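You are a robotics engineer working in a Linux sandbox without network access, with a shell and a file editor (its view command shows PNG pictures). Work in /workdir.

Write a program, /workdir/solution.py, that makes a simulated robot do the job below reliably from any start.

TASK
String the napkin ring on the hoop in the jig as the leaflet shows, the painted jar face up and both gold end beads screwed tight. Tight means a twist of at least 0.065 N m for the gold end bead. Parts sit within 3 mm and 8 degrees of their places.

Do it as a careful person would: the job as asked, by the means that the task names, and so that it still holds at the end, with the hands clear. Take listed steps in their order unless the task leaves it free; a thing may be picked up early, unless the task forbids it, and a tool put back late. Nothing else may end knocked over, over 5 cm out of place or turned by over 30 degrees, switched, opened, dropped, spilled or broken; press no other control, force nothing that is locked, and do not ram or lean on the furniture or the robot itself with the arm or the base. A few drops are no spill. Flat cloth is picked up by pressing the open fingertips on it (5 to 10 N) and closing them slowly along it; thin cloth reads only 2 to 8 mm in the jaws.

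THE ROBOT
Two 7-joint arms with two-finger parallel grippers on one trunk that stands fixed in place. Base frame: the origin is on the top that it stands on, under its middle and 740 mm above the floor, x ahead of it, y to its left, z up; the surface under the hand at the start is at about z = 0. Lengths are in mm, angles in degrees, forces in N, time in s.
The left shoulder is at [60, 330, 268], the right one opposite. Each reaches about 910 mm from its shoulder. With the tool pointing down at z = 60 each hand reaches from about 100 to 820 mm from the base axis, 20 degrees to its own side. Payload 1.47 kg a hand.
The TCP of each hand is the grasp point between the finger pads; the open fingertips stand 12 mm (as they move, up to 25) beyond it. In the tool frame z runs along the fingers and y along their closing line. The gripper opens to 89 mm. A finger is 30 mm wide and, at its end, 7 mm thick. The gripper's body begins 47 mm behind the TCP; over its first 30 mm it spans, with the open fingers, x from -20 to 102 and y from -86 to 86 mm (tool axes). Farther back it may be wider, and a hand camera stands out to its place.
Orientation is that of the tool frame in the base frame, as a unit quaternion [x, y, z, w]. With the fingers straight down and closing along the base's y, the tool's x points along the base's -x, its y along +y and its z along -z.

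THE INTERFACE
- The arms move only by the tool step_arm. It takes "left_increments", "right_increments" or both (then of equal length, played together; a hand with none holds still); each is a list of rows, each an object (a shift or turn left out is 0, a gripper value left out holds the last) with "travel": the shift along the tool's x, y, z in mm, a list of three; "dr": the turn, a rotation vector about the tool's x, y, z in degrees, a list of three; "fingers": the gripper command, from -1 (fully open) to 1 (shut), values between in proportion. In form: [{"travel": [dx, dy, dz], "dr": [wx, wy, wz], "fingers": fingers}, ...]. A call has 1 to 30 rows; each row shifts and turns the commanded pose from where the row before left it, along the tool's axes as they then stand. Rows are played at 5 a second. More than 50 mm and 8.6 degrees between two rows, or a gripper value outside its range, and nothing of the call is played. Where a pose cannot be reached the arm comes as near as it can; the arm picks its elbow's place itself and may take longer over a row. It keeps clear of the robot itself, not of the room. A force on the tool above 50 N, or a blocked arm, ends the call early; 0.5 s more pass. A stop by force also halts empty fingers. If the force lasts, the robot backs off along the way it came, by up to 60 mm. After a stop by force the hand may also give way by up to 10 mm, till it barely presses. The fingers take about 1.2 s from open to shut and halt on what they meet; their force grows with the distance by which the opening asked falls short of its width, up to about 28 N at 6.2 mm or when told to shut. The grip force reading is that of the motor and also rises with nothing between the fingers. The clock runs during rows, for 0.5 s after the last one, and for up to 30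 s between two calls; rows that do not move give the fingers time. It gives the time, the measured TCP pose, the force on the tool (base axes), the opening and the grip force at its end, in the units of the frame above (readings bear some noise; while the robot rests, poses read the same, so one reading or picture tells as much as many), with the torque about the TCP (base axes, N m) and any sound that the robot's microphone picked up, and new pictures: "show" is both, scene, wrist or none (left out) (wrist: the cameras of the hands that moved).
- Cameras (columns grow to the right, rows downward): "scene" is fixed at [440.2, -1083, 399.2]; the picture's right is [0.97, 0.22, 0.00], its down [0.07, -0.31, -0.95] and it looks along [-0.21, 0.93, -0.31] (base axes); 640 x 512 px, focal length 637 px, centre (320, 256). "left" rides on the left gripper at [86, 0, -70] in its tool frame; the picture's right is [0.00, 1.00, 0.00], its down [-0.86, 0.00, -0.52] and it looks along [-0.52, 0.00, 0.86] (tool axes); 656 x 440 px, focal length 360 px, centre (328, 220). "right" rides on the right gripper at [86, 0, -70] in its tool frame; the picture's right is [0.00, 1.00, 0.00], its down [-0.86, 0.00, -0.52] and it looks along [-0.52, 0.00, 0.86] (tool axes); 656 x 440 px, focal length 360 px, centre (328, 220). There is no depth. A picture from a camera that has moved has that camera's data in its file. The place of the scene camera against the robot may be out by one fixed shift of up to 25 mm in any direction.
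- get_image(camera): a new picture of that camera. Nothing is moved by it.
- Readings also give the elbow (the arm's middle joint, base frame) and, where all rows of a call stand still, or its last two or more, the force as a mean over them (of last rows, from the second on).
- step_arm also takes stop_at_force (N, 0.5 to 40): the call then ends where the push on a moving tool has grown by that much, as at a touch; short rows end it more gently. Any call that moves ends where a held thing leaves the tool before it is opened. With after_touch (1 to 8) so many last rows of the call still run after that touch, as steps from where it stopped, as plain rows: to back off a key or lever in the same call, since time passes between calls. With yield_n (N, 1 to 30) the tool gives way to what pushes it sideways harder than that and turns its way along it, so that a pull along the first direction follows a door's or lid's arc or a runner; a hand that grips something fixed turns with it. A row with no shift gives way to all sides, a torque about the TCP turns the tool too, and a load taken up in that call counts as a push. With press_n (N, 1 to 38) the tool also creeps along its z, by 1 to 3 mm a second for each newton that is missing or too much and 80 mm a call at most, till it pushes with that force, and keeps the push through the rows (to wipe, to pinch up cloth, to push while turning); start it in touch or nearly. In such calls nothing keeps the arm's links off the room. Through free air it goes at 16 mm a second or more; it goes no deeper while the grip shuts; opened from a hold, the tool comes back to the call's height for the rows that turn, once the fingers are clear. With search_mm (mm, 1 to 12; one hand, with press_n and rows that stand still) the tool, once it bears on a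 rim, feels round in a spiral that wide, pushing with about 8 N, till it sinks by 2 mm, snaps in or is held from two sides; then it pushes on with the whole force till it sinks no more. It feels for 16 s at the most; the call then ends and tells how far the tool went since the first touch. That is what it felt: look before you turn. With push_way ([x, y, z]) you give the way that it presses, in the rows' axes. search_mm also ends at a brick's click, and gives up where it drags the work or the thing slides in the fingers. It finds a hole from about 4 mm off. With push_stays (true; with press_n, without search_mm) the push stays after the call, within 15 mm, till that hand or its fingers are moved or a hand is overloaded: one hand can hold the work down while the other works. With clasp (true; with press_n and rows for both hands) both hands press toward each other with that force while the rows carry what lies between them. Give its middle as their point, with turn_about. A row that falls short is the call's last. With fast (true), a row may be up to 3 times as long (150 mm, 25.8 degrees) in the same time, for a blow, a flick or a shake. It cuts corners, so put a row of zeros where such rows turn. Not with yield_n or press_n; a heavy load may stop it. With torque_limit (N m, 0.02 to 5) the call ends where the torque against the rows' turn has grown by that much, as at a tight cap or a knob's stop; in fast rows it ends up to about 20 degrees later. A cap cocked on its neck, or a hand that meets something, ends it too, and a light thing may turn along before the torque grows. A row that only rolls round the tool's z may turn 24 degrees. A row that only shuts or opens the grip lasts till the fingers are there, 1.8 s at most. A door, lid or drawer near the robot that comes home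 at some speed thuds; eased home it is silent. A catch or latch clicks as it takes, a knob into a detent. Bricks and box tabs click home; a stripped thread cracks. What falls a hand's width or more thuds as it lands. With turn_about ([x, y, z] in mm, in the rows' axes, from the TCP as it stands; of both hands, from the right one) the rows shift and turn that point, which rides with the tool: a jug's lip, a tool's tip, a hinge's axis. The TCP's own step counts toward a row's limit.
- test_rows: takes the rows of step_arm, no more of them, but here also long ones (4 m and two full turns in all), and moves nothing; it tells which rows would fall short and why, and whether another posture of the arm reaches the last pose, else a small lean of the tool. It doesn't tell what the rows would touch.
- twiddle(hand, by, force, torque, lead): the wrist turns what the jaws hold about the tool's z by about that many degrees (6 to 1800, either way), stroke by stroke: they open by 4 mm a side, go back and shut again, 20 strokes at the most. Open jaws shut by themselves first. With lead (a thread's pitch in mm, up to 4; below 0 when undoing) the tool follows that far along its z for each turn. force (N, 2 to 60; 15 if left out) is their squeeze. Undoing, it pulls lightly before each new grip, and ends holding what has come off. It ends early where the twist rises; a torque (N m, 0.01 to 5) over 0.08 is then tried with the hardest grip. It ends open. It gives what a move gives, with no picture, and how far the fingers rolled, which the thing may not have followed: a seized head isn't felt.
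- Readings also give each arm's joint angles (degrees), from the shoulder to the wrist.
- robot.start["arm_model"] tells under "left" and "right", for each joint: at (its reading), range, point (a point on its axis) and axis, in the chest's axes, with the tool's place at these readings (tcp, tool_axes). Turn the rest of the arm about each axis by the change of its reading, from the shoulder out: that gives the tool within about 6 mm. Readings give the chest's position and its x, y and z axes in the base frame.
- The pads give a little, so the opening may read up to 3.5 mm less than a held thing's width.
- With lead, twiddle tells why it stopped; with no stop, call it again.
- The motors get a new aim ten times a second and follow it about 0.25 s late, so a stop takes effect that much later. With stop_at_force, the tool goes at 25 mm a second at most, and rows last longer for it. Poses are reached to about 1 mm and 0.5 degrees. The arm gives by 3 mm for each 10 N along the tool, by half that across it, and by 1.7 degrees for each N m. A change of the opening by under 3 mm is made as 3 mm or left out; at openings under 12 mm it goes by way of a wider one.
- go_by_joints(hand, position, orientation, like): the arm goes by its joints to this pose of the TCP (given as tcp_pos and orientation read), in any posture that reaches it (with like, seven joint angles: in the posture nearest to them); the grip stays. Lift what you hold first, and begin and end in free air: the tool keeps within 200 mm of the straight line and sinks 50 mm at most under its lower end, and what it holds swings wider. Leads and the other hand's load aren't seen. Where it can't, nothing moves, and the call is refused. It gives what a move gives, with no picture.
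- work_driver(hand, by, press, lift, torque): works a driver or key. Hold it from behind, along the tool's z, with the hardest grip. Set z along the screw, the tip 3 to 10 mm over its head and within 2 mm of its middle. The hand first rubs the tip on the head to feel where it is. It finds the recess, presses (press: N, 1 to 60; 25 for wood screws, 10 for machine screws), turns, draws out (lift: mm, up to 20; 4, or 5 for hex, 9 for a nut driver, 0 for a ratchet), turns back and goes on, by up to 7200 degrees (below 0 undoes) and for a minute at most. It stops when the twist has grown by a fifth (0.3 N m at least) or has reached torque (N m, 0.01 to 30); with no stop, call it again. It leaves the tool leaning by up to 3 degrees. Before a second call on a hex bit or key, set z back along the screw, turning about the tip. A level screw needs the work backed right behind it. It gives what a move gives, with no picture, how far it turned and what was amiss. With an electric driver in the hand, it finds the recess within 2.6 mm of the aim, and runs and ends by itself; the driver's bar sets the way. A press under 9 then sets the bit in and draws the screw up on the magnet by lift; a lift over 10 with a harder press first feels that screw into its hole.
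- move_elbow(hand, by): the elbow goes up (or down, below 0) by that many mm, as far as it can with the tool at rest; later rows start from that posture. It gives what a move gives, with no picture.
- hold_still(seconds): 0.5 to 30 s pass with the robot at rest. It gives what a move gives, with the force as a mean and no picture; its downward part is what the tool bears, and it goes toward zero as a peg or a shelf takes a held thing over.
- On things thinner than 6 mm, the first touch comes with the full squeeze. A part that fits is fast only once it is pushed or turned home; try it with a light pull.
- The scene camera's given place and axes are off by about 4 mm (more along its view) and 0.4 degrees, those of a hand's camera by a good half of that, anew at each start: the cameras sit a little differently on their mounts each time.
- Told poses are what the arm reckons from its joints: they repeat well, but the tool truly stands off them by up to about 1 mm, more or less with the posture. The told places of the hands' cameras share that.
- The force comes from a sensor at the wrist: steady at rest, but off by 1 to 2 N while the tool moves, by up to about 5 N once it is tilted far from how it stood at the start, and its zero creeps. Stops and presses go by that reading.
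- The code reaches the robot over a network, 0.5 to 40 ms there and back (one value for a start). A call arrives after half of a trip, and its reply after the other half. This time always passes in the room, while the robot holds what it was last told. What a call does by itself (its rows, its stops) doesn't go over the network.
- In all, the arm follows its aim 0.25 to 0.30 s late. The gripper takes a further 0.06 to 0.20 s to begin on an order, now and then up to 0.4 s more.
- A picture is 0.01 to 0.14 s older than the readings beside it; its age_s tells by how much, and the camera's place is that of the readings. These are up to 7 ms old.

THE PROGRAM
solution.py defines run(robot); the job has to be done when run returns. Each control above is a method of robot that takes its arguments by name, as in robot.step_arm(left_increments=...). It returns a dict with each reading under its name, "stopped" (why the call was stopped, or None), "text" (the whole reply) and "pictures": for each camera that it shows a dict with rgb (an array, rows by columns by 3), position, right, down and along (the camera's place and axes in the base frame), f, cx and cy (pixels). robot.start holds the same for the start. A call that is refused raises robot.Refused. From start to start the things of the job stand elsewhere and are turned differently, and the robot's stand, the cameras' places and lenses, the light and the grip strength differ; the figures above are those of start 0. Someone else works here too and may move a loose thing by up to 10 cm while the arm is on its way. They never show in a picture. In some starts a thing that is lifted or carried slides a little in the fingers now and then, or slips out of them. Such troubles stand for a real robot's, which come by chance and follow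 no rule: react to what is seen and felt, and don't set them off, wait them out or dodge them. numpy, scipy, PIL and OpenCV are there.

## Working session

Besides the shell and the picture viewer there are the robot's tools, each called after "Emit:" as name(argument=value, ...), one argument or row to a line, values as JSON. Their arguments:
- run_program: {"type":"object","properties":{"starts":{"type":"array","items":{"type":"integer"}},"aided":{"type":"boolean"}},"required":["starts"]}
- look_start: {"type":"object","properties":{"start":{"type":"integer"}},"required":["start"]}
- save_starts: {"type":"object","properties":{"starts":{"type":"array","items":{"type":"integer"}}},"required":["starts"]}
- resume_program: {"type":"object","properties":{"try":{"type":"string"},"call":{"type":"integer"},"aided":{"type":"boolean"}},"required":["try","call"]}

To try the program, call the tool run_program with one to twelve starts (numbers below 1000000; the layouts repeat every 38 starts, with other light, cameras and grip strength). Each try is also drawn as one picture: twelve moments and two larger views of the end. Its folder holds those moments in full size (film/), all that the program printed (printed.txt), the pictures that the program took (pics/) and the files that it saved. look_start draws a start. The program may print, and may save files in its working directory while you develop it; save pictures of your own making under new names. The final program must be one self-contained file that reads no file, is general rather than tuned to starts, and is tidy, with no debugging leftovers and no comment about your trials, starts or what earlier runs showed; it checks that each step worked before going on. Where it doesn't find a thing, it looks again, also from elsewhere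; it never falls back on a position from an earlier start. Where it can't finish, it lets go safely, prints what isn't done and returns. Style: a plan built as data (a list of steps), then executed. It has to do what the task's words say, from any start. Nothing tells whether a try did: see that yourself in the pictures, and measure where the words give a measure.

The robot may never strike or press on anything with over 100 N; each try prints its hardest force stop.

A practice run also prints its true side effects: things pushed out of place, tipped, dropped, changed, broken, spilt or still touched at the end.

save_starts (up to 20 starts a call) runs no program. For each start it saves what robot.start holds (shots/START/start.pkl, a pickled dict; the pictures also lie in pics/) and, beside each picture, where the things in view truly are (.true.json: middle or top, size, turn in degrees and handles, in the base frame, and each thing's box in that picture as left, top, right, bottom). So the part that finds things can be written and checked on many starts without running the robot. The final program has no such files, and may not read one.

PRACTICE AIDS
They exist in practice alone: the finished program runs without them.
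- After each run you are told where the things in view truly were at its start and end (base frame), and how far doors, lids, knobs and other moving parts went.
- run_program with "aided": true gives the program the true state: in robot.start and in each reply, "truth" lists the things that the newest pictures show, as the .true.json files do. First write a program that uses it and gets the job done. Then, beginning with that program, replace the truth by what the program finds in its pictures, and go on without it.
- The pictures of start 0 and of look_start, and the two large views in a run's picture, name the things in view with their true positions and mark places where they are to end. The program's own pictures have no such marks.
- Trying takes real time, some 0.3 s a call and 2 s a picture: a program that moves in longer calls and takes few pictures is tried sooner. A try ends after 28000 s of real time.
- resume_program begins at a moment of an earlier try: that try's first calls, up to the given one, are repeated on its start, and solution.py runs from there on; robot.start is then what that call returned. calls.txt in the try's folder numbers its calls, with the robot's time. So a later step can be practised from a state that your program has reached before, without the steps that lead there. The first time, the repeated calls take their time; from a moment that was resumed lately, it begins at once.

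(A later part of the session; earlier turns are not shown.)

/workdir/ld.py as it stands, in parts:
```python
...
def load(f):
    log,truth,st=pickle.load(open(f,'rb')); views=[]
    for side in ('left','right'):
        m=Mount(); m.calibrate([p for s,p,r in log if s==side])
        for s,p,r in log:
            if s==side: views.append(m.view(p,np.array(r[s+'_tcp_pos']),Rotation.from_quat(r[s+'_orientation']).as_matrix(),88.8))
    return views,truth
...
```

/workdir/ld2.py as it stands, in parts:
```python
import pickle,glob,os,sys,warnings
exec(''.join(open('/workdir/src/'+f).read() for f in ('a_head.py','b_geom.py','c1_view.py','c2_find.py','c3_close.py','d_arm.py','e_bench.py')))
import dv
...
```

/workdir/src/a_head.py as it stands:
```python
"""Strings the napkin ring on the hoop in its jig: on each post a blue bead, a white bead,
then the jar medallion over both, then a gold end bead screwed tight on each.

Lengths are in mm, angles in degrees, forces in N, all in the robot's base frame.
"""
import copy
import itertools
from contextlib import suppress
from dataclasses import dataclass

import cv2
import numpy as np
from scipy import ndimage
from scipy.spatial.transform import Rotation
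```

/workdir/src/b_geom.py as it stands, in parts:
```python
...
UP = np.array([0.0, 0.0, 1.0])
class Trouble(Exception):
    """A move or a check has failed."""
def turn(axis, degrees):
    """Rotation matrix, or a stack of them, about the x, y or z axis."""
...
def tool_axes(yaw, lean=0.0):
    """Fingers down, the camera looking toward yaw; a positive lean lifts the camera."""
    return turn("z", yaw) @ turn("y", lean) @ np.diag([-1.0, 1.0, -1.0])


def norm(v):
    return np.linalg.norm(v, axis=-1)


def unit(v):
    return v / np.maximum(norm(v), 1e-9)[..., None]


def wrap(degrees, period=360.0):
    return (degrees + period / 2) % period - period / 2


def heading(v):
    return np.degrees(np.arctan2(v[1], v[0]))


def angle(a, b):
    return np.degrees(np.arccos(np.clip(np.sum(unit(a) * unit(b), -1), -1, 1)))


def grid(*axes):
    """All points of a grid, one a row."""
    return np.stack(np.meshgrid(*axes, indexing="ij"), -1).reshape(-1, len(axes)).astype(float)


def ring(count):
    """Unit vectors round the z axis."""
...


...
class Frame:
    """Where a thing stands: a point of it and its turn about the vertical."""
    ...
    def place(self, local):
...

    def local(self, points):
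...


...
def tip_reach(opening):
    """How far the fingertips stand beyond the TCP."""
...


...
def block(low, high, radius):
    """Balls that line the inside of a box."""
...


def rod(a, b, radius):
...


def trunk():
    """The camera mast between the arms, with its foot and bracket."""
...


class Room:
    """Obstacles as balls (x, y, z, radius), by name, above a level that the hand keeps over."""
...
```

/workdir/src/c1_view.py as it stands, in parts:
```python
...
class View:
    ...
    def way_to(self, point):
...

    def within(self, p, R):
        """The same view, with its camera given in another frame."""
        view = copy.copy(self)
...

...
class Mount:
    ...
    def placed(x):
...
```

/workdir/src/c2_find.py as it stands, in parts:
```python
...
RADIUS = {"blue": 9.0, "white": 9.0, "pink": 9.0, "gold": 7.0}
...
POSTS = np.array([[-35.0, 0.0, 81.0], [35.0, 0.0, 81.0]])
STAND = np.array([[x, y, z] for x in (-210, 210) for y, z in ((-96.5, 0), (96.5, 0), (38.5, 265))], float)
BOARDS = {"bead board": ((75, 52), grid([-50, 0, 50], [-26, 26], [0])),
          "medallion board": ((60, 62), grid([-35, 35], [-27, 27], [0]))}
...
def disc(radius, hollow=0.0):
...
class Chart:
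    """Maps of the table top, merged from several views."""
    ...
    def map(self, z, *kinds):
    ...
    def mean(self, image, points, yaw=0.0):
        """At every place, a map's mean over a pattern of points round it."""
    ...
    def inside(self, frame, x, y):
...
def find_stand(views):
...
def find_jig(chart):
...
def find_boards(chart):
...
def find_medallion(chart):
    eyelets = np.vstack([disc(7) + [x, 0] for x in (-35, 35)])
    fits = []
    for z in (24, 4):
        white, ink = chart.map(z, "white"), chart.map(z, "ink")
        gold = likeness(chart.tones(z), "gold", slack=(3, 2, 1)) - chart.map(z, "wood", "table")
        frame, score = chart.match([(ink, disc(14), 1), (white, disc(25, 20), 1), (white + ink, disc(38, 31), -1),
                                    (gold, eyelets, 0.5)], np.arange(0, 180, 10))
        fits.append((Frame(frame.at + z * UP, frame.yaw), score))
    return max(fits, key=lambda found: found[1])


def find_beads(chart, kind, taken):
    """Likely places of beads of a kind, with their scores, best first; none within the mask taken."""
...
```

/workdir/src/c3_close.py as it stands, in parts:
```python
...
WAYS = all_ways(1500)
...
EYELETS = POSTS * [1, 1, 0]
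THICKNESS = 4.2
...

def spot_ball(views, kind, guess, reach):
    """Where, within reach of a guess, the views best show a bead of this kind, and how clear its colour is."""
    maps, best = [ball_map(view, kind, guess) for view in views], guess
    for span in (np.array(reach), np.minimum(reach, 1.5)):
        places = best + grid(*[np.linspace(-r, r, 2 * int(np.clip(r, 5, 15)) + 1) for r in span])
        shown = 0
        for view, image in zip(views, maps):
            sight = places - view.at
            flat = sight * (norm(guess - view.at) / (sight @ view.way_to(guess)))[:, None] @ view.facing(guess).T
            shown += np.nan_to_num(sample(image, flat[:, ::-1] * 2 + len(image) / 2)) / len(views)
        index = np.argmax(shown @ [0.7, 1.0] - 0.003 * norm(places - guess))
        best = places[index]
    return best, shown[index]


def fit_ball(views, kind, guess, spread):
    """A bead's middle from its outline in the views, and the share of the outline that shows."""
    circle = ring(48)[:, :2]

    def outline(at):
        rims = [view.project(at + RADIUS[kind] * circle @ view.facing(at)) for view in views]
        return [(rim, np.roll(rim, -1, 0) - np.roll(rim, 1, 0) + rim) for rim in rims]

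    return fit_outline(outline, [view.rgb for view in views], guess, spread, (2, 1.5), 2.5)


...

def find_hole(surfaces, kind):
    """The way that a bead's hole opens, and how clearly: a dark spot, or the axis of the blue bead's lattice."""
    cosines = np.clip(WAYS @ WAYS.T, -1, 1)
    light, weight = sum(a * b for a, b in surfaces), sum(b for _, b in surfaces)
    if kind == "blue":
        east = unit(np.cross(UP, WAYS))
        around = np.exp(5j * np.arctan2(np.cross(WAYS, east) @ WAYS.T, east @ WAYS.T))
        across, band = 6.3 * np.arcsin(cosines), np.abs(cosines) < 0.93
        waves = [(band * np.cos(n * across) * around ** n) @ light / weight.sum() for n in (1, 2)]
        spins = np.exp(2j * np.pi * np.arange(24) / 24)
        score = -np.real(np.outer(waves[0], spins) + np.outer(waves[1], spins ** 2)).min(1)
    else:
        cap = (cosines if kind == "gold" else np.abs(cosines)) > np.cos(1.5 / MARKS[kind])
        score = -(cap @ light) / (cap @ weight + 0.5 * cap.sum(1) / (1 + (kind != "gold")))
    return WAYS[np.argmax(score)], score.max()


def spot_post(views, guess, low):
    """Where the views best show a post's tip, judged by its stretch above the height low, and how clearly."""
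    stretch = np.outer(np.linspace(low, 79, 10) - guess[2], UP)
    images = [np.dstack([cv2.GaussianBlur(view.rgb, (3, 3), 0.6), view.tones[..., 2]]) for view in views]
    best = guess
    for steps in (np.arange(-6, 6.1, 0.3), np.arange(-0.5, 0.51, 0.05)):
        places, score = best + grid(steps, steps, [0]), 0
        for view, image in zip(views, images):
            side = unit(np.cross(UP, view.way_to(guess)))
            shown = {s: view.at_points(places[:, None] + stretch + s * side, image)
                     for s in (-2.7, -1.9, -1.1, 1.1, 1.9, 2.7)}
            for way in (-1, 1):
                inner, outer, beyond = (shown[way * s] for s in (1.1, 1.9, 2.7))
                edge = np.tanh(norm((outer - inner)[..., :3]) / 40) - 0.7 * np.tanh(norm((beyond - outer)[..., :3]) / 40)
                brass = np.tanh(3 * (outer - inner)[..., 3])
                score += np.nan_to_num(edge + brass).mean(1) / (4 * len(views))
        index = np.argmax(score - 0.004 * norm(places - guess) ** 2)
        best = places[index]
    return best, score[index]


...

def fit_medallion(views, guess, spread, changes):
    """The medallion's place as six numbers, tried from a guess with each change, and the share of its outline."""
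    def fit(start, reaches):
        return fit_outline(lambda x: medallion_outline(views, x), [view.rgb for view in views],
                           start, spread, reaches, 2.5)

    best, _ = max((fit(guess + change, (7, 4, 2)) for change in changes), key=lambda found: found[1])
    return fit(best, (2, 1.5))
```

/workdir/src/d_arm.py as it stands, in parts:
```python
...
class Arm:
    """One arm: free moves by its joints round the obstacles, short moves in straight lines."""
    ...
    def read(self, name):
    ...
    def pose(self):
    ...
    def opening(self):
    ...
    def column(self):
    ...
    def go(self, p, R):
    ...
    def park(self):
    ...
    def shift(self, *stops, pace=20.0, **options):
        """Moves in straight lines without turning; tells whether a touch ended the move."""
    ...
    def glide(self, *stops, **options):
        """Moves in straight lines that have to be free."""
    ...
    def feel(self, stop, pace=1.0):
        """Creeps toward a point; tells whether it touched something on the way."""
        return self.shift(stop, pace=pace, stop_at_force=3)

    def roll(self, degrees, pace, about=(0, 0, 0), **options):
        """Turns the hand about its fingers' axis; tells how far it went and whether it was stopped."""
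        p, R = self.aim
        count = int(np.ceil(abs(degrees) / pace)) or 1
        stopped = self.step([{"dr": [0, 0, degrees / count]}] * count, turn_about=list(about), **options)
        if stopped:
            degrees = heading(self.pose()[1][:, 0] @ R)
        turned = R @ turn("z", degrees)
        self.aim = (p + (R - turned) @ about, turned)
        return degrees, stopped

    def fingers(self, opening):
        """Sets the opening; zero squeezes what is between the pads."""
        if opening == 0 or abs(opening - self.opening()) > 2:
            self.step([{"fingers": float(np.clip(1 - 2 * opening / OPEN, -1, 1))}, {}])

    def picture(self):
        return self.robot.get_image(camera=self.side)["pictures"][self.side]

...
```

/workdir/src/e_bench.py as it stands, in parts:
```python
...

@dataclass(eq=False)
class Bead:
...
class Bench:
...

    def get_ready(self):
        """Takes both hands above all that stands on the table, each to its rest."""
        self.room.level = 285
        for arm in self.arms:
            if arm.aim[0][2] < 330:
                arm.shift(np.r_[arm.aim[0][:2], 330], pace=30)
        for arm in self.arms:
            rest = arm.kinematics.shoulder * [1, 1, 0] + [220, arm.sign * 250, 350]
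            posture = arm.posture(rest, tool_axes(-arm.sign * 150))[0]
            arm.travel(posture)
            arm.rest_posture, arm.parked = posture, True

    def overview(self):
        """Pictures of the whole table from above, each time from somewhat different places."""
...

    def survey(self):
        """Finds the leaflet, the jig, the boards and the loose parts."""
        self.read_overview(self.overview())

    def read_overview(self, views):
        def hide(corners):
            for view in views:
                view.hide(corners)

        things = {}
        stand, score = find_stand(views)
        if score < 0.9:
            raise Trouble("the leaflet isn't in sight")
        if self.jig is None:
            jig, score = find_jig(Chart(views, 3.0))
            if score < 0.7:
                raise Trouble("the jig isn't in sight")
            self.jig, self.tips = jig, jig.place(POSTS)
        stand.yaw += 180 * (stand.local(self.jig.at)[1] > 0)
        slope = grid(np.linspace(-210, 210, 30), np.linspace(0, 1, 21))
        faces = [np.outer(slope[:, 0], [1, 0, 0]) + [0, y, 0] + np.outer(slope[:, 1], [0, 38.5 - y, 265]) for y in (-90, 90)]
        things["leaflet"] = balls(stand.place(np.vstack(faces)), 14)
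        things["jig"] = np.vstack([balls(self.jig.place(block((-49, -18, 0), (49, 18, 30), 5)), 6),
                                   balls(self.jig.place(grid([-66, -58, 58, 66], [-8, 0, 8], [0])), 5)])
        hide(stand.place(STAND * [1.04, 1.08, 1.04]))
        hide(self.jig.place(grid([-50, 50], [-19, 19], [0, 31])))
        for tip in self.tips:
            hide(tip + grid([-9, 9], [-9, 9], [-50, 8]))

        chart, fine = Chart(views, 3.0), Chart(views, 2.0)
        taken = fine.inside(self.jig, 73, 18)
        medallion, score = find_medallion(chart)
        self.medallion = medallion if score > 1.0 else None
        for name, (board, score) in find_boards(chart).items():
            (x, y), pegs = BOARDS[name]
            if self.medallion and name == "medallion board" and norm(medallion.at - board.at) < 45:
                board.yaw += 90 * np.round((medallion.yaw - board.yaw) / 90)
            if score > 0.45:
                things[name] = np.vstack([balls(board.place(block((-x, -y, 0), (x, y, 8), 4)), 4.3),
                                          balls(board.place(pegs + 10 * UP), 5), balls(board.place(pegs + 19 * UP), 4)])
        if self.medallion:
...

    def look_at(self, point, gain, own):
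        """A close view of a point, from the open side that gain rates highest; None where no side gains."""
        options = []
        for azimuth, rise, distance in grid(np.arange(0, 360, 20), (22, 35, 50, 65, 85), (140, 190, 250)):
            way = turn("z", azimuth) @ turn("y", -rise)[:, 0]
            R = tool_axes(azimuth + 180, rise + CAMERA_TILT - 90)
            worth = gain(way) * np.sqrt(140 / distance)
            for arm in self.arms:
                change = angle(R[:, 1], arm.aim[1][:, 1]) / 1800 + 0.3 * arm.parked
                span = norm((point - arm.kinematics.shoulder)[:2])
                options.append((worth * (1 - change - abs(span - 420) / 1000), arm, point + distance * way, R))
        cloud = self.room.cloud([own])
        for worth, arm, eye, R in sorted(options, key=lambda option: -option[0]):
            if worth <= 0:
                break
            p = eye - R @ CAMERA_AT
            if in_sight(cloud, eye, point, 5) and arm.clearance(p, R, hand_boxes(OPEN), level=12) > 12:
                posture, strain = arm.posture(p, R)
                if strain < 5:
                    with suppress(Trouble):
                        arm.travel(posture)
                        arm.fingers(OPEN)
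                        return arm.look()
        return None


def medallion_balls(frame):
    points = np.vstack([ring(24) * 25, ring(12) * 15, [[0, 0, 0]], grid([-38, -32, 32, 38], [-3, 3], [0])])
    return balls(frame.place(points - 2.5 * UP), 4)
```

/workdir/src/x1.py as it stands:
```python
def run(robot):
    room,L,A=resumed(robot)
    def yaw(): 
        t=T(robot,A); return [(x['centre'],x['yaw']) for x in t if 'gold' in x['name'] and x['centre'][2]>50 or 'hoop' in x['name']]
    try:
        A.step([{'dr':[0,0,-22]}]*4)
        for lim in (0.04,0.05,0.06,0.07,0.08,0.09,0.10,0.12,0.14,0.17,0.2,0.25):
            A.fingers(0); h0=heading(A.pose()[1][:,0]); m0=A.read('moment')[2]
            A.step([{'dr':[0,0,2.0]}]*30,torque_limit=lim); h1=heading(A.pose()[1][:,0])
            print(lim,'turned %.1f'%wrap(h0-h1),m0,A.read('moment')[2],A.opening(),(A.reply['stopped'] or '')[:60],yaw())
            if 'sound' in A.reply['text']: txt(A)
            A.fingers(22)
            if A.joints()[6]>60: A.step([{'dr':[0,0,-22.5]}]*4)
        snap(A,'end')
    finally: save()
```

```bash
cd /workdir; python3 - <<'E'
s=open('src/d_arm.py').read()
a=s.index('    def roll(self'); b=s.index('    def fingers(self')
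s=s[:a]+'''    def swing(self, goal, pace=6.0, about=(0, 0, 0), **options):
        """Turns the hand to other axes, about a point of the tool frame; tells whether that was stopped."""
        p, R = self.aim
        twist = Rotation.from_matrix(R.T @ goal).as_rotvec(degrees=True)
        count = int(np.ceil(norm(twist) / pace - 1e-6)) or 1
        stopped = self.step([{"dr": (twist / count).tolist()}] * count, turn_about=list(about), **options)
        if stopped:
            done = Rotation.from_matrix(R.T @ self.pose()[1]).as_rotvec() @ unit(twist)
            goal = R @ Rotation.from_rotvec(done * unit(twist)).as_matrix()
        self.aim = (p + (R - goal) @ about, goal)
        return stopped

'''+s[b:]
open('src/d_arm.py','w').write(s)

s=open('src/e_bench.py').read()
head=s[:s.index('@dataclass(eq=False)')]
body=s[s.index('    def get_ready'):s.index('    def survey(self)')]
look=s[s.index('    def look_at'):s.index('def medallion_balls')]
s=head+'''# Heights of a part's middle (of the medallion's top) over what it stands on, and in its place on the hoop.
MIDDLE = {"blue": 8.0, "white": 8.0, "gold": 5.4, "medallion": THICKNESS}
SEAT = {"blue": 45.8, "white": 62.3, "medallion": 74.4, "gold": 82.1}
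# The least scores at which a bead's colour and its hole count as seen.
CLEAR_COLOUR = {"blue": 0.12, "white": 0.35, "gold": 0.35}
CLEAR_HOLE = {"blue": 0.1, "white": 0.2, "gold": 0.3}


@dataclass(eq=False)
class Part:
    """A loose part. hole is the way that a bead's hole opens, once it has been inspected."""
    kind: str
    at: np.ndarray
    hole: np.ndarray = None
    yaw: float = 0.0

    def balls(self):
        if self.kind != "medallion":
            return balls(self.at, RADIUS[self.kind] + 2 * (self.hole is None))
        points = np.vstack([ring(24) * 25, ring(12) * 15, [[0, 0, 0]], grid([-38, -32, 32, 38], [-3, 3], [0])])
        return balls(Frame(self.at, self.yaw).place(points - 2.5 * UP), 4)


def tilt(kind, hole):
    """How far a bead is from standing as it has to on a post."""
    off = angle(hole, -UP)
    return off if kind == "gold" else np.minimum(off, 180 - off)


def shown_from(way):
    """How well each of WAYS on a ball shows to a camera that stands this way from it."""
    return np.clip((WAYS @ way - 0.35) / 0.25, 0, 1)


class Bench:
    """Both arms, and what is known of the things before them."""

    def __init__(self, robot):
        self.room = Room()
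        self.arms = [Arm(robot, side, self.room) for side in ("left", "right")]
        self.arms[0].other, self.arms[1].other = self.arms[::-1]
        self.jig = self.tips = self.ground = None
        self.parts, self.surveys, self.stale, self.mounted = [], 0, True, False

'''+body+'''    def survey(self):
        """Finds the leaflet, the jig, the boards and the loose parts."""
        self.read_overview(self.overview())
        self.stale = False

    def read_overview(self, views):
        def hide(corners):
            for view in views:
                view.hide(corners)

        stand, score = find_stand(views)
        if score < 0.9:
            raise Trouble("the leaflet isn't in sight")
        if self.jig is None:
            jig, score = find_jig(Chart(views, 3.0))
            if score < 0.7:
                raise Trouble("the jig isn't in sight")
            self.jig, self.tips = jig, jig.place(POSTS)
        stand.yaw += 180 * (stand.local(self.jig.at)[1] > 0)
        slope = grid(np.linspace(-210, 210, 30), np.linspace(0, 1, 21))
        faces = [np.outer(slope[:, 0], [1, 0, 0]) + [0, y, 0] + np.outer(slope[:, 1], [0, 38.5 - y, 265]) for y in (-90, 90)]
        top = Part("medallion", self.jig.at + SEAT["medallion"] * UP, yaw=self.jig.yaw)
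        things = {"trunk": trunk(), "leaflet": balls(stand.place(np.vstack(faces)), 14),
                  "jig": np.vstack([balls(self.jig.place(block((-49, -18, 0), (49, 18, 30), 5)), 6),
                                    balls(self.jig.place(grid([-66, -58, 58, 66], [-8, 0, 8], [0])), 5)]),
                  "hoop": np.vstack([top.balls()] + [rod(tip - 40 * UP, tip, 9) for tip in self.tips])}
        hide(stand.place(STAND * [1.04, 1.08, 1.04]))
        hide(self.jig.place(grid([-50, 50], [-19, 19], [0, 31])))
        for tip in self.tips:
            hide(tip + grid([-10, 10], [-10, 10], [-50, 8]))

        if self.mounted:
            hide(top.at + ring(16) * 33)
        medallion, score = find_medallion(Chart(views, 3.0))
        chart, fine = Chart(views, 3.0), Chart(views, 2.0)
        taken, found = fine.inside(self.jig, 73, 18), []
        if score > 1.0 and not self.mounted:
            found.append((Part("medallion", medallion.at, yaw=medallion.yaw), True))
            hide(medallion.place(np.vstack([ring(16) * 30, grid([-43, 43], [-7, 7], [0])])))
            taken |= fine.inside(medallion, 44, 8) | fine.inside(medallion, 24, 24)
        for name, (board, score) in find_boards(chart).items():
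            (x, y), pegs = BOARDS[name]
            if found and name == "medallion board" and norm(medallion.at - board.at) < 45:
                board.yaw += 90 * np.round((medallion.yaw - board.yaw) / 90)
            if score > 0.45:
                things[name] = balls(board.place(block((-x, -y, 0), (x, y, 8), 4)), 4.3)
                things[name + " pegs"] = np.vstack([balls(board.place(pegs + 10 * UP), 5), balls(board.place(pegs + 19 * UP), 4)])
        for kind in RADIUS:
            found += [(Part(kind, at), score > (0.25 if rank < 2 else 0.5))
                      for rank, (at, score) in enumerate(find_beads(fine, kind, taken))]
        self.parts = [part for part, _ in found]
        self.room.things = {**things, **{part: part.balls() for part, likely in found if likely}}
        self.room.level = 20
        self.ground = chart.points[::6, ::6][chart.mean(chart.map(0, "table"), disc(70))[::6, ::6] > 0.65]

    def forget(self, part):
        self.parts = [other for other in self.parts if other is not part]
        self.room.things.pop(part, None)

    def note(self, part):
        """Keeps a part's new place, in the stead of whatever was thought to lie there."""
        for other in self.parts:
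            if other is part or norm(other.at - part.at) < 11:
                self.forget(other)
        self.parts.insert(0, part)
        self.room.things[part] = part.balls()

'''+look.rstrip()+'''

    def views_round(self, point, own, most, lowest=-0.6):
        """Yields a growing list of close views of a point, each from the side that adds most to those before."""
        unseen, views = (WAYS[:, 2] > lowest) * 1.0, []
        for _ in range(most):
            view = self.look_at(point, lambda way: unseen @ shown_from(way), own)
            if view is None:
                return
            unseen *= 1 - 0.85 * shown_from(-view.way_to(point))
            views.append(view)
            yield views

    def inspect(self, bead):
        """Looks at a bead from several sides for its place and its hole; tells whether it is there."""
        kind, surfaces, seen = bead.kind, [], False
        for views in self.views_round(bead.at, bead, 8 if kind == "gold" else 5):
            if len(views) < 2:
                continue
            at, (colour, rim) = spot_ball(views, kind, bead.at, (12, 12, 12))
            seen = colour > CLEAR_COLOUR[kind] and rim > 0.22
            if not seen:
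                break
            at = fit_ball(views, kind, at, (1, 1, 1))[0]
            surfaces += [surface(view, kind, at) for view in views[len(surfaces):]]
            hole, score = find_hole(surfaces, kind)
            if kind != "gold" and abs(at[2] - PEG) < 2.5:
                hole, score = -UP, 1
            if score > CLEAR_HOLE[kind] and len(views) > 1 + (kind == "gold"):
                break
        if not seen:
            self.forget(bead)
            return False
        upright = tilt(kind, hole) < 30 or kind == "gold" and score < CLEAR_HOLE[kind]
        levels = np.r_[np.array([0, 8]) + (MIDDLE[kind] if upright else RADIUS[kind] - 0.6), PEG]
        level = levels[np.argmin(np.abs(levels - at[2]))]
        if abs(level - at[2]) < 2.5:
            at = fit_ball(views, kind, np.r_[at[:2], level], (1, 1, 0.02))[0]
        bead.at, bead.hole = at, -UP if upright else hole
        self.note(bead)
        return True

    def inspect_medallion(self, medallion):
        """Looks at the medallion from two sides for its place and its turn; tells whether it is there."""
        views = [[], *self.views_round(medallion.at, medallion, 2, lowest=0.3)][-1]
        share = 0
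        if len(views) == 2:
            frame, _ = find_medallion(Chart(views, 1.5, medallion.at[:2] + [[-66], [66]]))
            changes = grid([0], [0], [-2, 2], [0], [0], np.arange(0, 180, 15))
            x, share = fit_medallion(views, np.r_[frame.at, 0, 0, frame.yaw], (3, 3, 4, 5, 5, 8), changes)
        if share < 0.5:
            self.forget(medallion)
            return False
        medallion.at, medallion.yaw = x[:3], x[5]
        self.note(medallion)
        return True
'''
s=s.replace('''# The least scores''','''PEG = 22.0
# The least scores''')
open('src/e_bench.py','w').write(s)
s=open('src/c2_find.py').read()
s=s.replace("for z in (24, 4):","for z in (24, 13, 4):")
open('src/c2_find.py','w').write(s)
E
cat > src/f_hands.py <<'E'


# ---------------------------------------------------------------- taking parts and putting them down

WIDTH = {"blue": 17.0, "white": 17.0, "gold": 13.3, "medallion": 57.6}  # the opening with the part held
AJAR = {"blue": 30.0, "white": 30.0, "gold": 25.0, "medallion": 74.0}  # the opening for passing round it
TIP_GAP = 1.8  # how far the fingertips stay above what a part stands on
STROKE = 120.0


@dataclass
class Hold:
    """A way to hold a part: with which arm and tool axes, and where in the tool frame the part then is.
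    lean is the tool's lean for putting it down again; direct, whether it may go to the hoop as it is."""
    part: Part
    arm: Arm
    R: np.ndarray
    at: np.ndarray
    lean: float = 0.0
    direct: bool = True


def grips(kind):
    """Places for a bead between the pads, each with the leans that keep the fingers off the table."""
    tip, inset = tip_reach(WIDTH[kind]), 3.5 if kind == "gold" else 4.5
    return [(np.array([0, 0, tip + TIP_GAP - MIDDLE[kind]]), np.array([0.0])),
            (np.array([inset - 15, 0, tip - inset]), np.array([-5.0, 8, 20, 35, 50, 60, 70])),
            (np.array([15 - inset, 0, tip - inset]), np.array([-25.0, -12, 0]))]


def approach(point, at, R):
    """Stops that lead the hand to where a point lies at a given place of the tool frame."""
    p = point - R @ at
    return [p + 18 * UP - 40 * R[:, 2], p + 18 * UP, p]


def cheapest(options, effort):
    """Of options (cost, choice), the choice with the least sum of cost and effort; None if none can be done."""
    best, least = None, np.inf
    for cost, choice in sorted(options, key=lambda option: option[0]):
        if cost > least - 1:
            break
        total = cost + effort(choice)
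        if total < least:
            best, least = choice, total
    return best


class Hands(Bench):
    """Takes parts up, and puts them down where they can be taken better."""

    def __init__(self, robot):
        super().__init__(robot)
        self.hold, self.failed = None, []

    def post_stops(self, post, R):
        """Two places beside a post, and one above it, from which the camera sees it past what is held."""
        return [self.tips[post] + 58 * UP + side * R[:, 1] for side in (-45, 45, 0)]

    def post_effort(self, arm, R, kind, posts):
        stops = [stop for post in posts for stop in self.post_stops(post, R)]
        low = np.r_[self.tips[posts].mean(0)[:2], SEAT[kind] + 17]
        rolls = np.linspace(0, STROKE, 5) if kind == "gold" else [0]
        poses = [(stop, R) for stop in stops] + [(low, R @ turn("z", roll)) for roll in rolls]
        return arm.effort(poses, AJAR[kind], ["hoop"])

    def post_axes(self, arm, kind, post):
        """The easiest tool axes for an arm to bring a bead to a post; None if it can't."""
        return cheapest([(0, tool_axes(yaw)) for yaw in range(0, 360, 20)],
                        lambda R: self.post_effort(arm, R, kind, [post]))

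    def hold_effort(self, hold):
        part = hold.part
        without = [part] + list(BOARDS) * bool(part.at[2] > 11)
        poses = [(stop, hold.R) for stop in approach(part.at, hold.at, hold.R)]
        tried = sum(arm is hold.arm and angle(R[:, 0], hold.R[:, 0]) < 25 for arm, R in self.failed)
        return hold.arm.effort(poses, AJAR[part.kind], without) + 4 * tried

    def bead_hold(self, bead, arms):
        """The best hold for a bead: one that takes it to the hoop with one of these arms, or else rights it most."""
        options = []
        for arm, (at, leans) in itertools.product(self.arms, grips(bead.kind)):
            for lean, yaw in grid(leans, heading(bead.hole) + np.arange(0, 360, 15)):
                R = tool_axes(yaw, lean)
                tilts = tilt(bead.kind, tool_axes(yaw, leans) @ (bead.hole @ R))
                costs = np.where(tilts < 22, 10 + tilts / 6, 20 + tilts / 8) + (abs(lean) + abs(leans)) / 70 + (at[0] != 0)
                direct = at[0] == 0 and tilts[0] < 1 and arm in arms
                hold = Hold(bead, arm, R, at, leans[np.argmin(costs)], direct)
                options.append(((0 if direct else costs.min()) + 0.5 * arm.parked, hold))
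        hold = cheapest(options, self.hold_effort)
        if hold is None:
            raise Trouble(f"no hand can get at the {bead.kind} bead")
        return hold

    def sight(self, part, view):
        """Measures a part's place anew, just before it is taken."""
        if part.kind == "medallion":
            x, share = fit_medallion([view], np.r_[part.at, 0, 0, part.yaw], (2, 2, 0.5, 2, 2, 3), [0])
            at, there = x[:3], share > 0.5 and abs(x[5] - part.yaw) < 5
        else:
            at, (colour, rim) = spot_ball([view], part.kind, part.at, (6, 6, 0))
            at = fit_ball([view], part.kind, at, (1, 1, 0.1))[0]
            there = colour > CLEAR_COLOUR[part.kind] and rim > 0.2
        if not there or norm(at - part.at) > 4:
            self.stale = True
            raise Trouble(f"the {part.kind} part is no longer where it was")
        part.at = at

    def take(self, hold):
        """Looks at a part once more, grips it and lifts it."""
        part, arm, R = hold.part, hold.arm, hold.R
        arm.go(approach(part.at, hold.at, R)[0], R)
        arm.fingers(AJAR[part.kind])
        self.sight(part, arm.look())
        out, above, down = approach(part.at, hold.at, R)
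        self.failed.append((arm, R))
        self.stale = True
        try:
            arm.glide(out, above, pace=12, stop_at_force=8)
            if arm.feel(down, pace=1.5):
                if arm.aim[0][2] > down[2] + 2:
                    raise Trouble(f"the fingers touched something by the {part.kind} part")
                arm.glide(arm.aim[0] + UP)
            arm.fingers(0)
            if abs(arm.opening() - WIDTH[part.kind]) > 2.5:
                arm.fingers(AJAR[part.kind])
                raise Trouble(f"the fingers didn't close on the {part.kind} part")
            hold.at = (part.at - arm.pose()[0]) @ R * [1, 0, 1]
            self.hold, self.stale = hold, False
            self.failed.pop()
            half = np.array([43, 29, 5]) if part.kind == "medallion" else RADIUS[part.kind]
            arm.load = np.array([[hold.at - half, hold.at + half]])
            self.forget(part)
        finally:
            arm.shift(above, out, pace=8)
        self.check_hold()

    def check_hold(self):
        hold = self.hold
        if abs(hold.arm.opening() - WIDTH[hold.part.kind]) > 3.5:
            raise Trouble(f"the {hold.part.kind} part has slipped in the fingers")

    def let_go(self):
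        hold, self.hold = self.hold, None
        hold.arm.load = hold.arm.load[:0]
        hold.arm.fingers(AJAR[hold.part.kind])

    def free_spots(self, arm):
        """Places on the table with room all round, within easy reach, and their costs."""
        cloud = np.vstack([self.room.cloud()] + [other.column() for other in self.arms])
        room = np.array([(norm(cloud[:, :2] - spot[:2]) - cloud[:, 3]).min() for spot in self.ground])
        worker = min(self.arms, key=lambda other: abs(norm((self.jig.at - other.kinematics.shoulder)[:2]) - 400))
        costs = np.maximum(130 - room, 0) / 12 + norm(self.ground - self.jig.at) / 250
        for each in (arm, worker):
            costs += ((norm((self.ground - each.kinematics.shoulder)[:, :2]) - 430) / 170) ** 2
        best = np.argsort(np.where(room > 55, costs, np.inf))[:24:2]
        return zip(self.ground[best], costs[best])

    def put_down(self):
        """Sets what is held on a free spot of the table."""
        hold = self.hold
        part, arm, kind = hold.part, hold.arm, hold.part.kind
        rise = RADIUS.get(kind, 8) * UP

        def effort(choice):
            spot, R = choice
            return arm.effort([(stop, R) for stop in approach(spot + rise, hold.at, R)], AJAR[kind])

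        choice = cheapest([(cost, (spot, tool_axes(yaw, hold.lean)))
                           for spot, cost in self.free_spots(arm) for yaw in range(0, 360, 30)], effort)
        if choice is None:
            raise Trouble("there is no free spot within reach")
        spot, R = choice
        out, above, down = approach(spot + rise, hold.at, R)
        arm.go(out, R)
        arm.glide(above, down + 8 * UP, pace=10)
        arm.feel(down - 8 * UP, pace=0.8)
        self.check_hold()
        self.let_go()
        arm.glide(above, out, pace=8)
        self.note(Part(kind, spot + MIDDLE[kind] * UP, yaw=heading(R[:, 0])))

    def recover(self):
        """Frees the hands after a step has failed."""
        if self.hold and self.hold.arm.opening() > 5:
            self.put_down()
        elif self.hold:
            self.let_go()
            self.stale = True

    def loose(self, kind, known=()):
        """The likeliest loose part of a kind, inspected."""
        if self.stale:
            self.survey()
        for part in [part for part in self.parts if part.kind == kind and part not in known]:
            if part in self.parts and (self.inspect_medallion(part) if kind == "medallion" else
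                                       part.hole is not None or self.inspect(part)):
                if all(norm(part.at - other.at) > 11 for other in known):
                    return part
        self.stale = True
        raise Trouble(f"no {kind} part is to be seen")

    def set_out(self, kind, posts):
        """Direct holds for a bead for each post. Beads that lie badly are first righted on a free spot."""
        holds = []
        for post in posts:
            arms = [arm for arm in self.arms if self.post_axes(arm, kind, post) is not None]
            for _ in range(6):
                hold = self.bead_hold(self.loose(kind, [hold.part for hold in holds]), arms)
                if hold.direct:
                    holds.append(hold)
                    break
                self.take(hold)
                self.put_down()
            else:
                raise Trouble(f"the {kind} bead won't stand upright")
        return holds
E
cat > src/g_job.py <<'E'


# ---------------------------------------------------------------- the job

TIGHT = 0.09  # N m


class Job(Hands):
    """The steps of the job, and their checks."""

    def views_of_post(self, arm, R, post):
        first, second, _ = self.post_stops(post, R)
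        if norm(arm.aim[0] - first) > 150 or angle(arm.aim[1][:, 0], R[:, 0]) > 1 or arm.aim[0][2] < first[2] - 1:
            arm.go(first, R)
        views = []
        for stop in (first, second):
            arm.glide(stop, pace=30)
            views.append(arm.look())
        return views

    def fit_top(self, views):
        """The place of the medallion on the hoop, as a point and axes."""
        guess = np.r_[self.tips.mean(0)[:2], SEAT["medallion"], 0, 0, heading(self.tips[1] - self.tips[0])]
        x, share = fit_medallion(views, guess, (2, 2, 2, 4, 2, 2), grid([-2, 2], [-2, 2], [0], [0], [0], [0]))
        if share < 0.45 or abs(x[2] - guess[2]) > 3:
            raise Trouble("the medallion doesn't show in its place")
        return placed(x)

    def find_post(self, arm, R, kind, post):
        """Measures where a post's tip stands, with the hand that is to bring a part to it."""
        views = self.views_of_post(arm, R, post)
        if kind == "gold":
            at, axes = self.fit_top(views)
            tip = np.r_[(at + axes @ EYELETS[post])[:2], self.tips[post][2]]
        else:
            tip, score = spot_post(views, self.tips[post], 72 if kind == "medallion" else 64)
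            if score < 0.2:
                raise Trouble("the post doesn't show")
        self.tips[post] = tip
        return tip

    def lower(self, point, at):
        """Lowers what is held down the post, or both posts, at a point, till it rests in its seat."""
        arm, kind = self.hold.arm, self.hold.part.kind
        R = arm.aim[1]
        for nudge in (0, 1.3, -1.3):
            start = point + (MIDDLE[kind] + 4) * UP - R @ (at + [nudge, 0, 0])
            seat = np.r_[start[:2], SEAT[kind] - R[2] @ at]
            arm.glide(start + 6 * UP, start, pace=10)
            touched = arm.feel(seat - 3 * UP, pace=0.8)
            if touched and abs(arm.pose()[0][2] - seat[2]) < 2.2:
                self.check_hold()
                return
            arm.glide(start + 6 * UP, pace=4)
            self.check_hold()
        raise Trouble(f"the {kind} part doesn't go down the post")

    def leave(self, arm):
        arm.glide(np.r_[arm.aim[0][:2], self.tips[0][2] + 58], pace=10)

    def thread(self, kind, post):
        """Brings a bead down a post; a gold one also gets its first twist."""
        hold, = self.set_out(kind, [post])
        arm, R = hold.arm, self.post_axes(hold.arm, kind, post)
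        self.take(hold)
        tip = self.find_post(arm, R, kind, post)
        arm.glide(self.post_stops(post, R)[2], pace=30)
        self.check_hold()
        view = arm.look().within(*arm.pose())
        at = fit_ball([view], kind, spot_ball([view], kind, hold.at, (8, 0, 0))[0], (1, 0.3, 0.1))[0]
        if norm(at - hold.at) > 2:
            raise Trouble(f"the {kind} bead has slid in the fingers")
        self.lower(tip, at)
        if kind == "gold":
            arm.swing(R @ turn("z", STROKE), pace=6, about=at * [1, 1, 0], torque_limit=TIGHT)
        self.let_go()
        self.leave(arm)

    def threaded(self, kind, post):
        """Whether a bead shows in its seat."""
        seat = np.r_[self.tips[post][:2], SEAT[kind]]
        views = [[], *self.views_round(seat, "hoop", 2, lowest=0)][-1]
        if not views:
            raise Trouble("the hoop can't be looked at")
        at, (colour, rim) = spot_ball(views, kind, seat, (4, 4, 6))
        return colour > 0.7 * CLEAR_COLOUR[kind] and rim > 0.2 and norm(at - seat) < 4

    def mount(self):
        """Brings the medallion down both posts, turned no more than it has to be."""
        part = self.loose("medallion")
        yaw = part.yaw + wrap(self.jig.yaw - part.yaw, 180)
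        depth = min(7.0, part.at[2] - 8 * (part.at[2] > 9) - 0.8)
        at = np.array([0, 0, tip_reach(WIDTH["medallion"]) - depth])
        options = [(5 * (flip > 0), (Hold(part, arm, tool_axes(part.yaw + side), at), tool_axes(yaw + side + flip)))
                   for arm in self.arms for side in (0, 180) for flip in (0, 180)]
        choice = cheapest(options, lambda c: self.hold_effort(c[0]) + self.post_effort(c[0].arm, c[1], "medallion", [0, 1]))
        if choice is None:
            raise Trouble("no hand can take the medallion to the hoop")
        (hold, R), arm = choice, choice[0].arm
        self.take(hold)
        tips = np.array([self.find_post(arm, R, "medallion", post) for post in (0, 1)])
        if abs(norm(tips[1] - tips[0]) - 70) > 1.5:
            raise Trouble("the posts don't show at their distance")
        arm.glide(tips.mean(0) + 58 * UP, pace=30)
        self.check_hold()
        p, R = arm.pose()
        changes = grid([-3, 0, 3], [0], [-3, 0], [0], [-8, 0, 8], [0])
        changes[:, :3] = changes[:, :1] * R[:, 0] + changes[:, 2:3] * UP
        x, share = fit_medallion([arm.look()], np.r_[p + R @ hold.at, 0, 0, heading(R[:, 0])], (3, 3, 3, 1, 6, 4), changes)
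        if share < 0.5 or abs(x[4]) > 12:
            raise Trouble("the medallion has slid in the fingers")
        at, axes = placed(x * [1, 1, 1, 0, 1, 1])
        arm.swing(turn("z", x[5] + wrap(heading(tips[1] - tips[0]) - x[5], 180)) @ axes.T @ R)
        self.lower(tips.mean(0), (at - p) @ R)
        self.let_go()
        self.leave(arm)

    def on_hoop(self):
        """Whether the medallion shows in its seat, face up."""
        views = [[], *self.views_round(self.jig.at + SEAT["medallion"] * UP, "hoop", 2, lowest=0.3)][-1]
        try:
            self.mounted = bool(views) and self.fit_top(views)[1][2, 2] > np.cos(np.radians(10))
        except Trouble:
            self.mounted = False
        return self.mounted

    def tighten(self, post):
        """Screws a gold bead down stroke by stroke, till the twist stops two strokes running."""
        choice = cheapest([(arm.parked, (arm, tool_axes(yaw))) for arm in self.arms for yaw in range(0, 360, 20)],
                          lambda choice: self.post_effort(*choice, "gold", [post]))
        if choice is None:
            raise Trouble("no hand can turn the gold bead")
        arm, R = choice
        arm.fingers(AJAR["gold"])
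        views = self.views_of_post(arm, R, post)
        top, axes = self.fit_top(views)
        eyelet = top + axes @ EYELETS[post]
        at, (_, rim) = spot_ball(views, "gold", eyelet + 7 * UP, (3, 3, 3))
        if rim < 0.2:
            raise Trouble("the gold bead doesn't show on its post")
        at = fit_ball(views, "gold", at, (1, 1, 1))[0]
        down = np.r_[at[:2], eyelet[2] + TIP_GAP + tip_reach(WIDTH["gold"])]
        arm.glide(down + 35 * UP, down + 15 * UP)
        try:
            if arm.feel(down):
                raise Trouble("the fingers touched the hoop")
            was_stopped = False
            for _ in range(16):
                arm.fingers(0)
                if abs(arm.opening() - WIDTH["gold"]) > 2.5:
                    raise Trouble("the fingers didn't close on the gold bead")
                stopped = arm.swing(R @ turn("z", STROKE), pace=4, torque_limit=TIGHT)
                if stopped and was_stopped and angle(arm.aim[1][:, 0], R[:, 0]) < 25:
                    return True
                was_stopped = stopped
                arm.fingers(AJAR["gold"])
                arm.swing(R, pace=20)
            raise Trouble("the gold bead doesn't get tight")
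        finally:
            arm.fingers(AJAR["gold"])
            self.leave(arm)


@dataclass
class Step:
    """What to do, and how to see that it is done; without a check, an action that ends well has checked itself."""
    text: str
    action: callable
    check: callable = None
    arguments: tuple = ()


PLAN = [Step("raise the hands", Job.get_ready),
        Step("find the parts", Job.survey),
        Step("set the gold end beads out clear of the hoop", Job.set_out, None, ("gold", [0, 1])),
        Step("thread a blue bead on the first post", Job.thread, Job.threaded, ("blue", 0)),
        Step("thread a blue bead on the second post", Job.thread, Job.threaded, ("blue", 1)),
        Step("thread a white bead on the first post", Job.thread, Job.threaded, ("white", 0)),
        Step("thread a white bead on the second post", Job.thread, Job.threaded, ("white", 1)),
        Step("lay the medallion over both posts", Job.mount, Job.on_hoop),
        Step("set a gold end bead on the first post", Job.thread, Job.threaded, ("gold", 0)),
        Step("screw the first gold end bead tight", Job.tighten, None, (0,)),
        Step("set a gold end bead on the second post", Job.thread, Job.threaded, ("gold", 1)),
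        Step("screw the second gold end bead tight", Job.tighten, None, (1,))]
TRIES = 8


def carry_out(job, step):
    """Tries a step till it is seen to be done; tells whether it is."""
    for _ in range(TRIES):
        try:
            step.action(job, *step.arguments)
            if step.check is None:
                return True
        except Trouble as trouble:
            print(f"{step.text}: {trouble}")
        try:
            job.recover()
            if step.check and step.check(job, *step.arguments):
                return True
        except Trouble as trouble:
            print(f"{step.text}: {trouble}")
    return False


def run(robot):
    job = Job(robot)
    left = list(itertools.dropwhile(lambda step: carry_out(job, step), PLAN))
    for arm in job.arms:
        with suppress(Trouble):
            arm.park()
    for step in left:
        print(f"Not done: {step.text}")
    if not left:
        print("The napkin ring is strung and both end beads are tight.")
E
cat > mk.sh <<'E'
#!/bin/bash
cd /workdir/src; cat a_head.py b_geom.py c1_view.py c2_find.py c3_close.py d_arm.py e_bench.py f_hands.py g_job.py "$@" > ../solution.py
E
cat > src/z_dev.py <<'E'


import pickle, time, traceback, functools
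np.set_printoptions(suppress=True,linewidth=220,precision=2)
LOG=[]; TAG=['']; TRUTH=[[]]; OUT=open('dev.txt','w'); DEPTH=[0]; NOW=[0]; CALLS=[0]
def say(*a): print('%5.0f #%d'%(NOW[0],CALLS[0]),' '*DEPTH[0],*a,file=OUT,flush=True)
def brief(x):
    if isinstance(x,Part): return f"{x.kind}{x.at.round(1)}"+('' if x.hole is None else f" tilt {tilt(x.kind,x.hole):.0f} az {heading(x.hole):.0f}")+(f" yaw {x.yaw:.1f}" if x.yaw else '')
    if isinstance(x,Hold): return f"Hold({brief(x.part)} {x.arm.side} {brief(x.R)} at{x.at.round(1)} then {x.lean} {'direct' if x.direct else 'RESTAGE'})"
    if isinstance(x,Arm): return x.side
    if isinstance(x,View): return f"v{x.n}"
    if isinstance(x,np.ndarray) and x.shape==(3,3): return f"y{heading(np.cross(x[:,1],UP)):.0f}/l{np.degrees(np.arctan2(x[2,0],-x[2,2])):.0f}"
    if isinstance(x,np.ndarray): return str(x) if x.size<8 else '..'
    if isinstance(x,(list,tuple)): return '('+' '.join(map(brief,x))+')' if len(x)<9 else '..'
    if isinstance(x,(float,np.floating)): return '%.2f'%x
    if isinstance(x,Bench): return ''
    return str(x)
def _picture(self):
    r=self.robot.get_image(camera=self.side); pic=r['pictures'][self.side]
    small=dict(pic); small['rgb']=cv2.imencode('.png',pic['rgb'])[1]
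    LOG.append(dict(tag=TAG[0],side=self.side,pic=small,pose=self.pose(),opening=self.opening(),truth=r.get('truth'),mount=self.mount,t=self.reply['t']))
    TRUTH[0]=r.get('truth') or []
    return pic
Arm.picture=_picture
_look=Arm.look
def look(self):
    v=_look(self); v.n=len(LOG)-1; return v
Arm.look=look
def near_truth(p,k=1):
    T=sorted(TRUTH[0],key=lambda t:norm(np.subtract(t['centre'],p)))[:k]
    return ' TRUE '+'; '.join(f"{t['name'][:9]} {[int(c) for c in t['centre']]} y{t['yaw']:.0f} t{t['tilt']}" for t in T) if T else ''
def trace(owner,name,enter=False,extra=None,quiet=False):
    f=owner[name] if isinstance(owner,dict) else getattr(owner,name)
    @functools.wraps(f)
    def g(*a,**k):
        if HUSH[0]: return f(*a,**k)
        args=' '.join(map(brief,a))
        if enter: say('>',name,args); old=TAG[0]; TAG[0]=name+' '+args
        DEPTH[0]+=enter; HUSH[0]+=quiet
        try: r=f(*a,**k)
        except Trouble as e:
            say('!!',name,e); raise
        finally:
            DEPTH[0]-=enter; HUSH[0]-=quiet
            if enter: TAG[0]=old
        if not enter or r is not None or extra: say('<' if enter else '=',name,'' if enter or quiet else args,'->',brief(r) if name!='surface' else '',extra(r,*a) if extra else '')
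        return r
    if isinstance(owner,dict): owner[name]=g
    else: setattr(owner,name,g)
HUSH=[0]; G=globals()
def state(r,arm,*a): return f"p{arm.pose()[0]} F{arm.read('wrist_force')} Mz{arm.read('moment')[2]:.3f} w{arm.opening()} {arm.reply['stopped'] or ''}"
for n in ('spot_ball','fit_ball','spot_post'): trace(G,n)
trace(G,'fit_medallion',extra=lambda r,*a:near_truth(r[0][:3]))
trace(G,'find_hole',quiet=True,extra=lambda r,s,k:f"tilt {tilt(k,r[0]):.0f}")
_surface=surface
def surface(*a):
    HUSH[0]+=1
    try: return _surface(*a)
    finally: HUSH[0]-=1
trace(Arm,'feel',extra=state); trace(Arm,'swing',extra=lambda r,arm,*a:brief(arm.pose()[1])+' '+state(r,arm))
trace(Job,'survey',True,extra=lambda r,j:' | '.join(brief(p) for p in j.parts)+f" jig {j.jig}")
trace(Job,'inspect',True,extra=lambda r,j,b:brief(b)+near_truth(b.at))
trace(Job,'inspect_medallion',True)
trace(Job,'take',True,extra=lambda r,j,h:state(r,h.arm)+f" at{h.at}")
trace(Job,'find_post',True,extra=lambda r,*a:near_truth(r,0))
trace(Job,'threaded',True,extra=lambda r,j,k,p:near_truth(np.r_[j.tips[p][:2],SEAT[k]])+near_truth(j.jig.at+46*UP))
for n in ('put_down','set_out','thread','mount','on_hoop','tighten','lower','get_ready'): trace(Job,n,True)
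for s in PLAN:
    s.action=getattr(Job,s.action.__name__); s.check=s.check and getattr(Job,s.check.__name__)
class Spy:
    def __init__(s,r): s.r=r
    def __getattr__(s,n):
        f=getattr(s.r,n)
        if n in('start','Refused'): return f
        def g(**k):
            CALLS[0]+=1; r=f(**k); NOW[0]=r.get('t',NOW[0])
            odd=[l for l in r['text'].split('\n') if any(w in l.lower() for w in('sound','heard','thud','crack','short','leaves','left the','click'))]
            if odd or (r.get('stopped') and not k.get('stop_at_force') and not k.get('torque_limit')): say('   ##',n,r.get('stopped'),odd)
            return r
        return g
_run=run
def run(robot):
    t0=time.time()
    try: _run(Spy(robot))
    except Exception: say(traceback.format_exc()); raise
    finally:
        say('END cpu %.0f real %.0f pics %d'%(time.process_time(),time.time()-t0,len(LOG)))
        for e in LOG: m=e['mount']; e['mount']=(m.at,m.axes,m.table)
        pickle.dump(LOG,open('log.pkl','wb'))
E
sed -i "s/'e_bench.py')/'e_bench.py','f_hands.py','g_job.py')/" ld2.py
./mk.sh z_dev.py; python3 -m pyflakes solution.py 2>/dev/null | head; python3 -c "import solution"; rm -f dev.txt
```

```text
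(no output)
```

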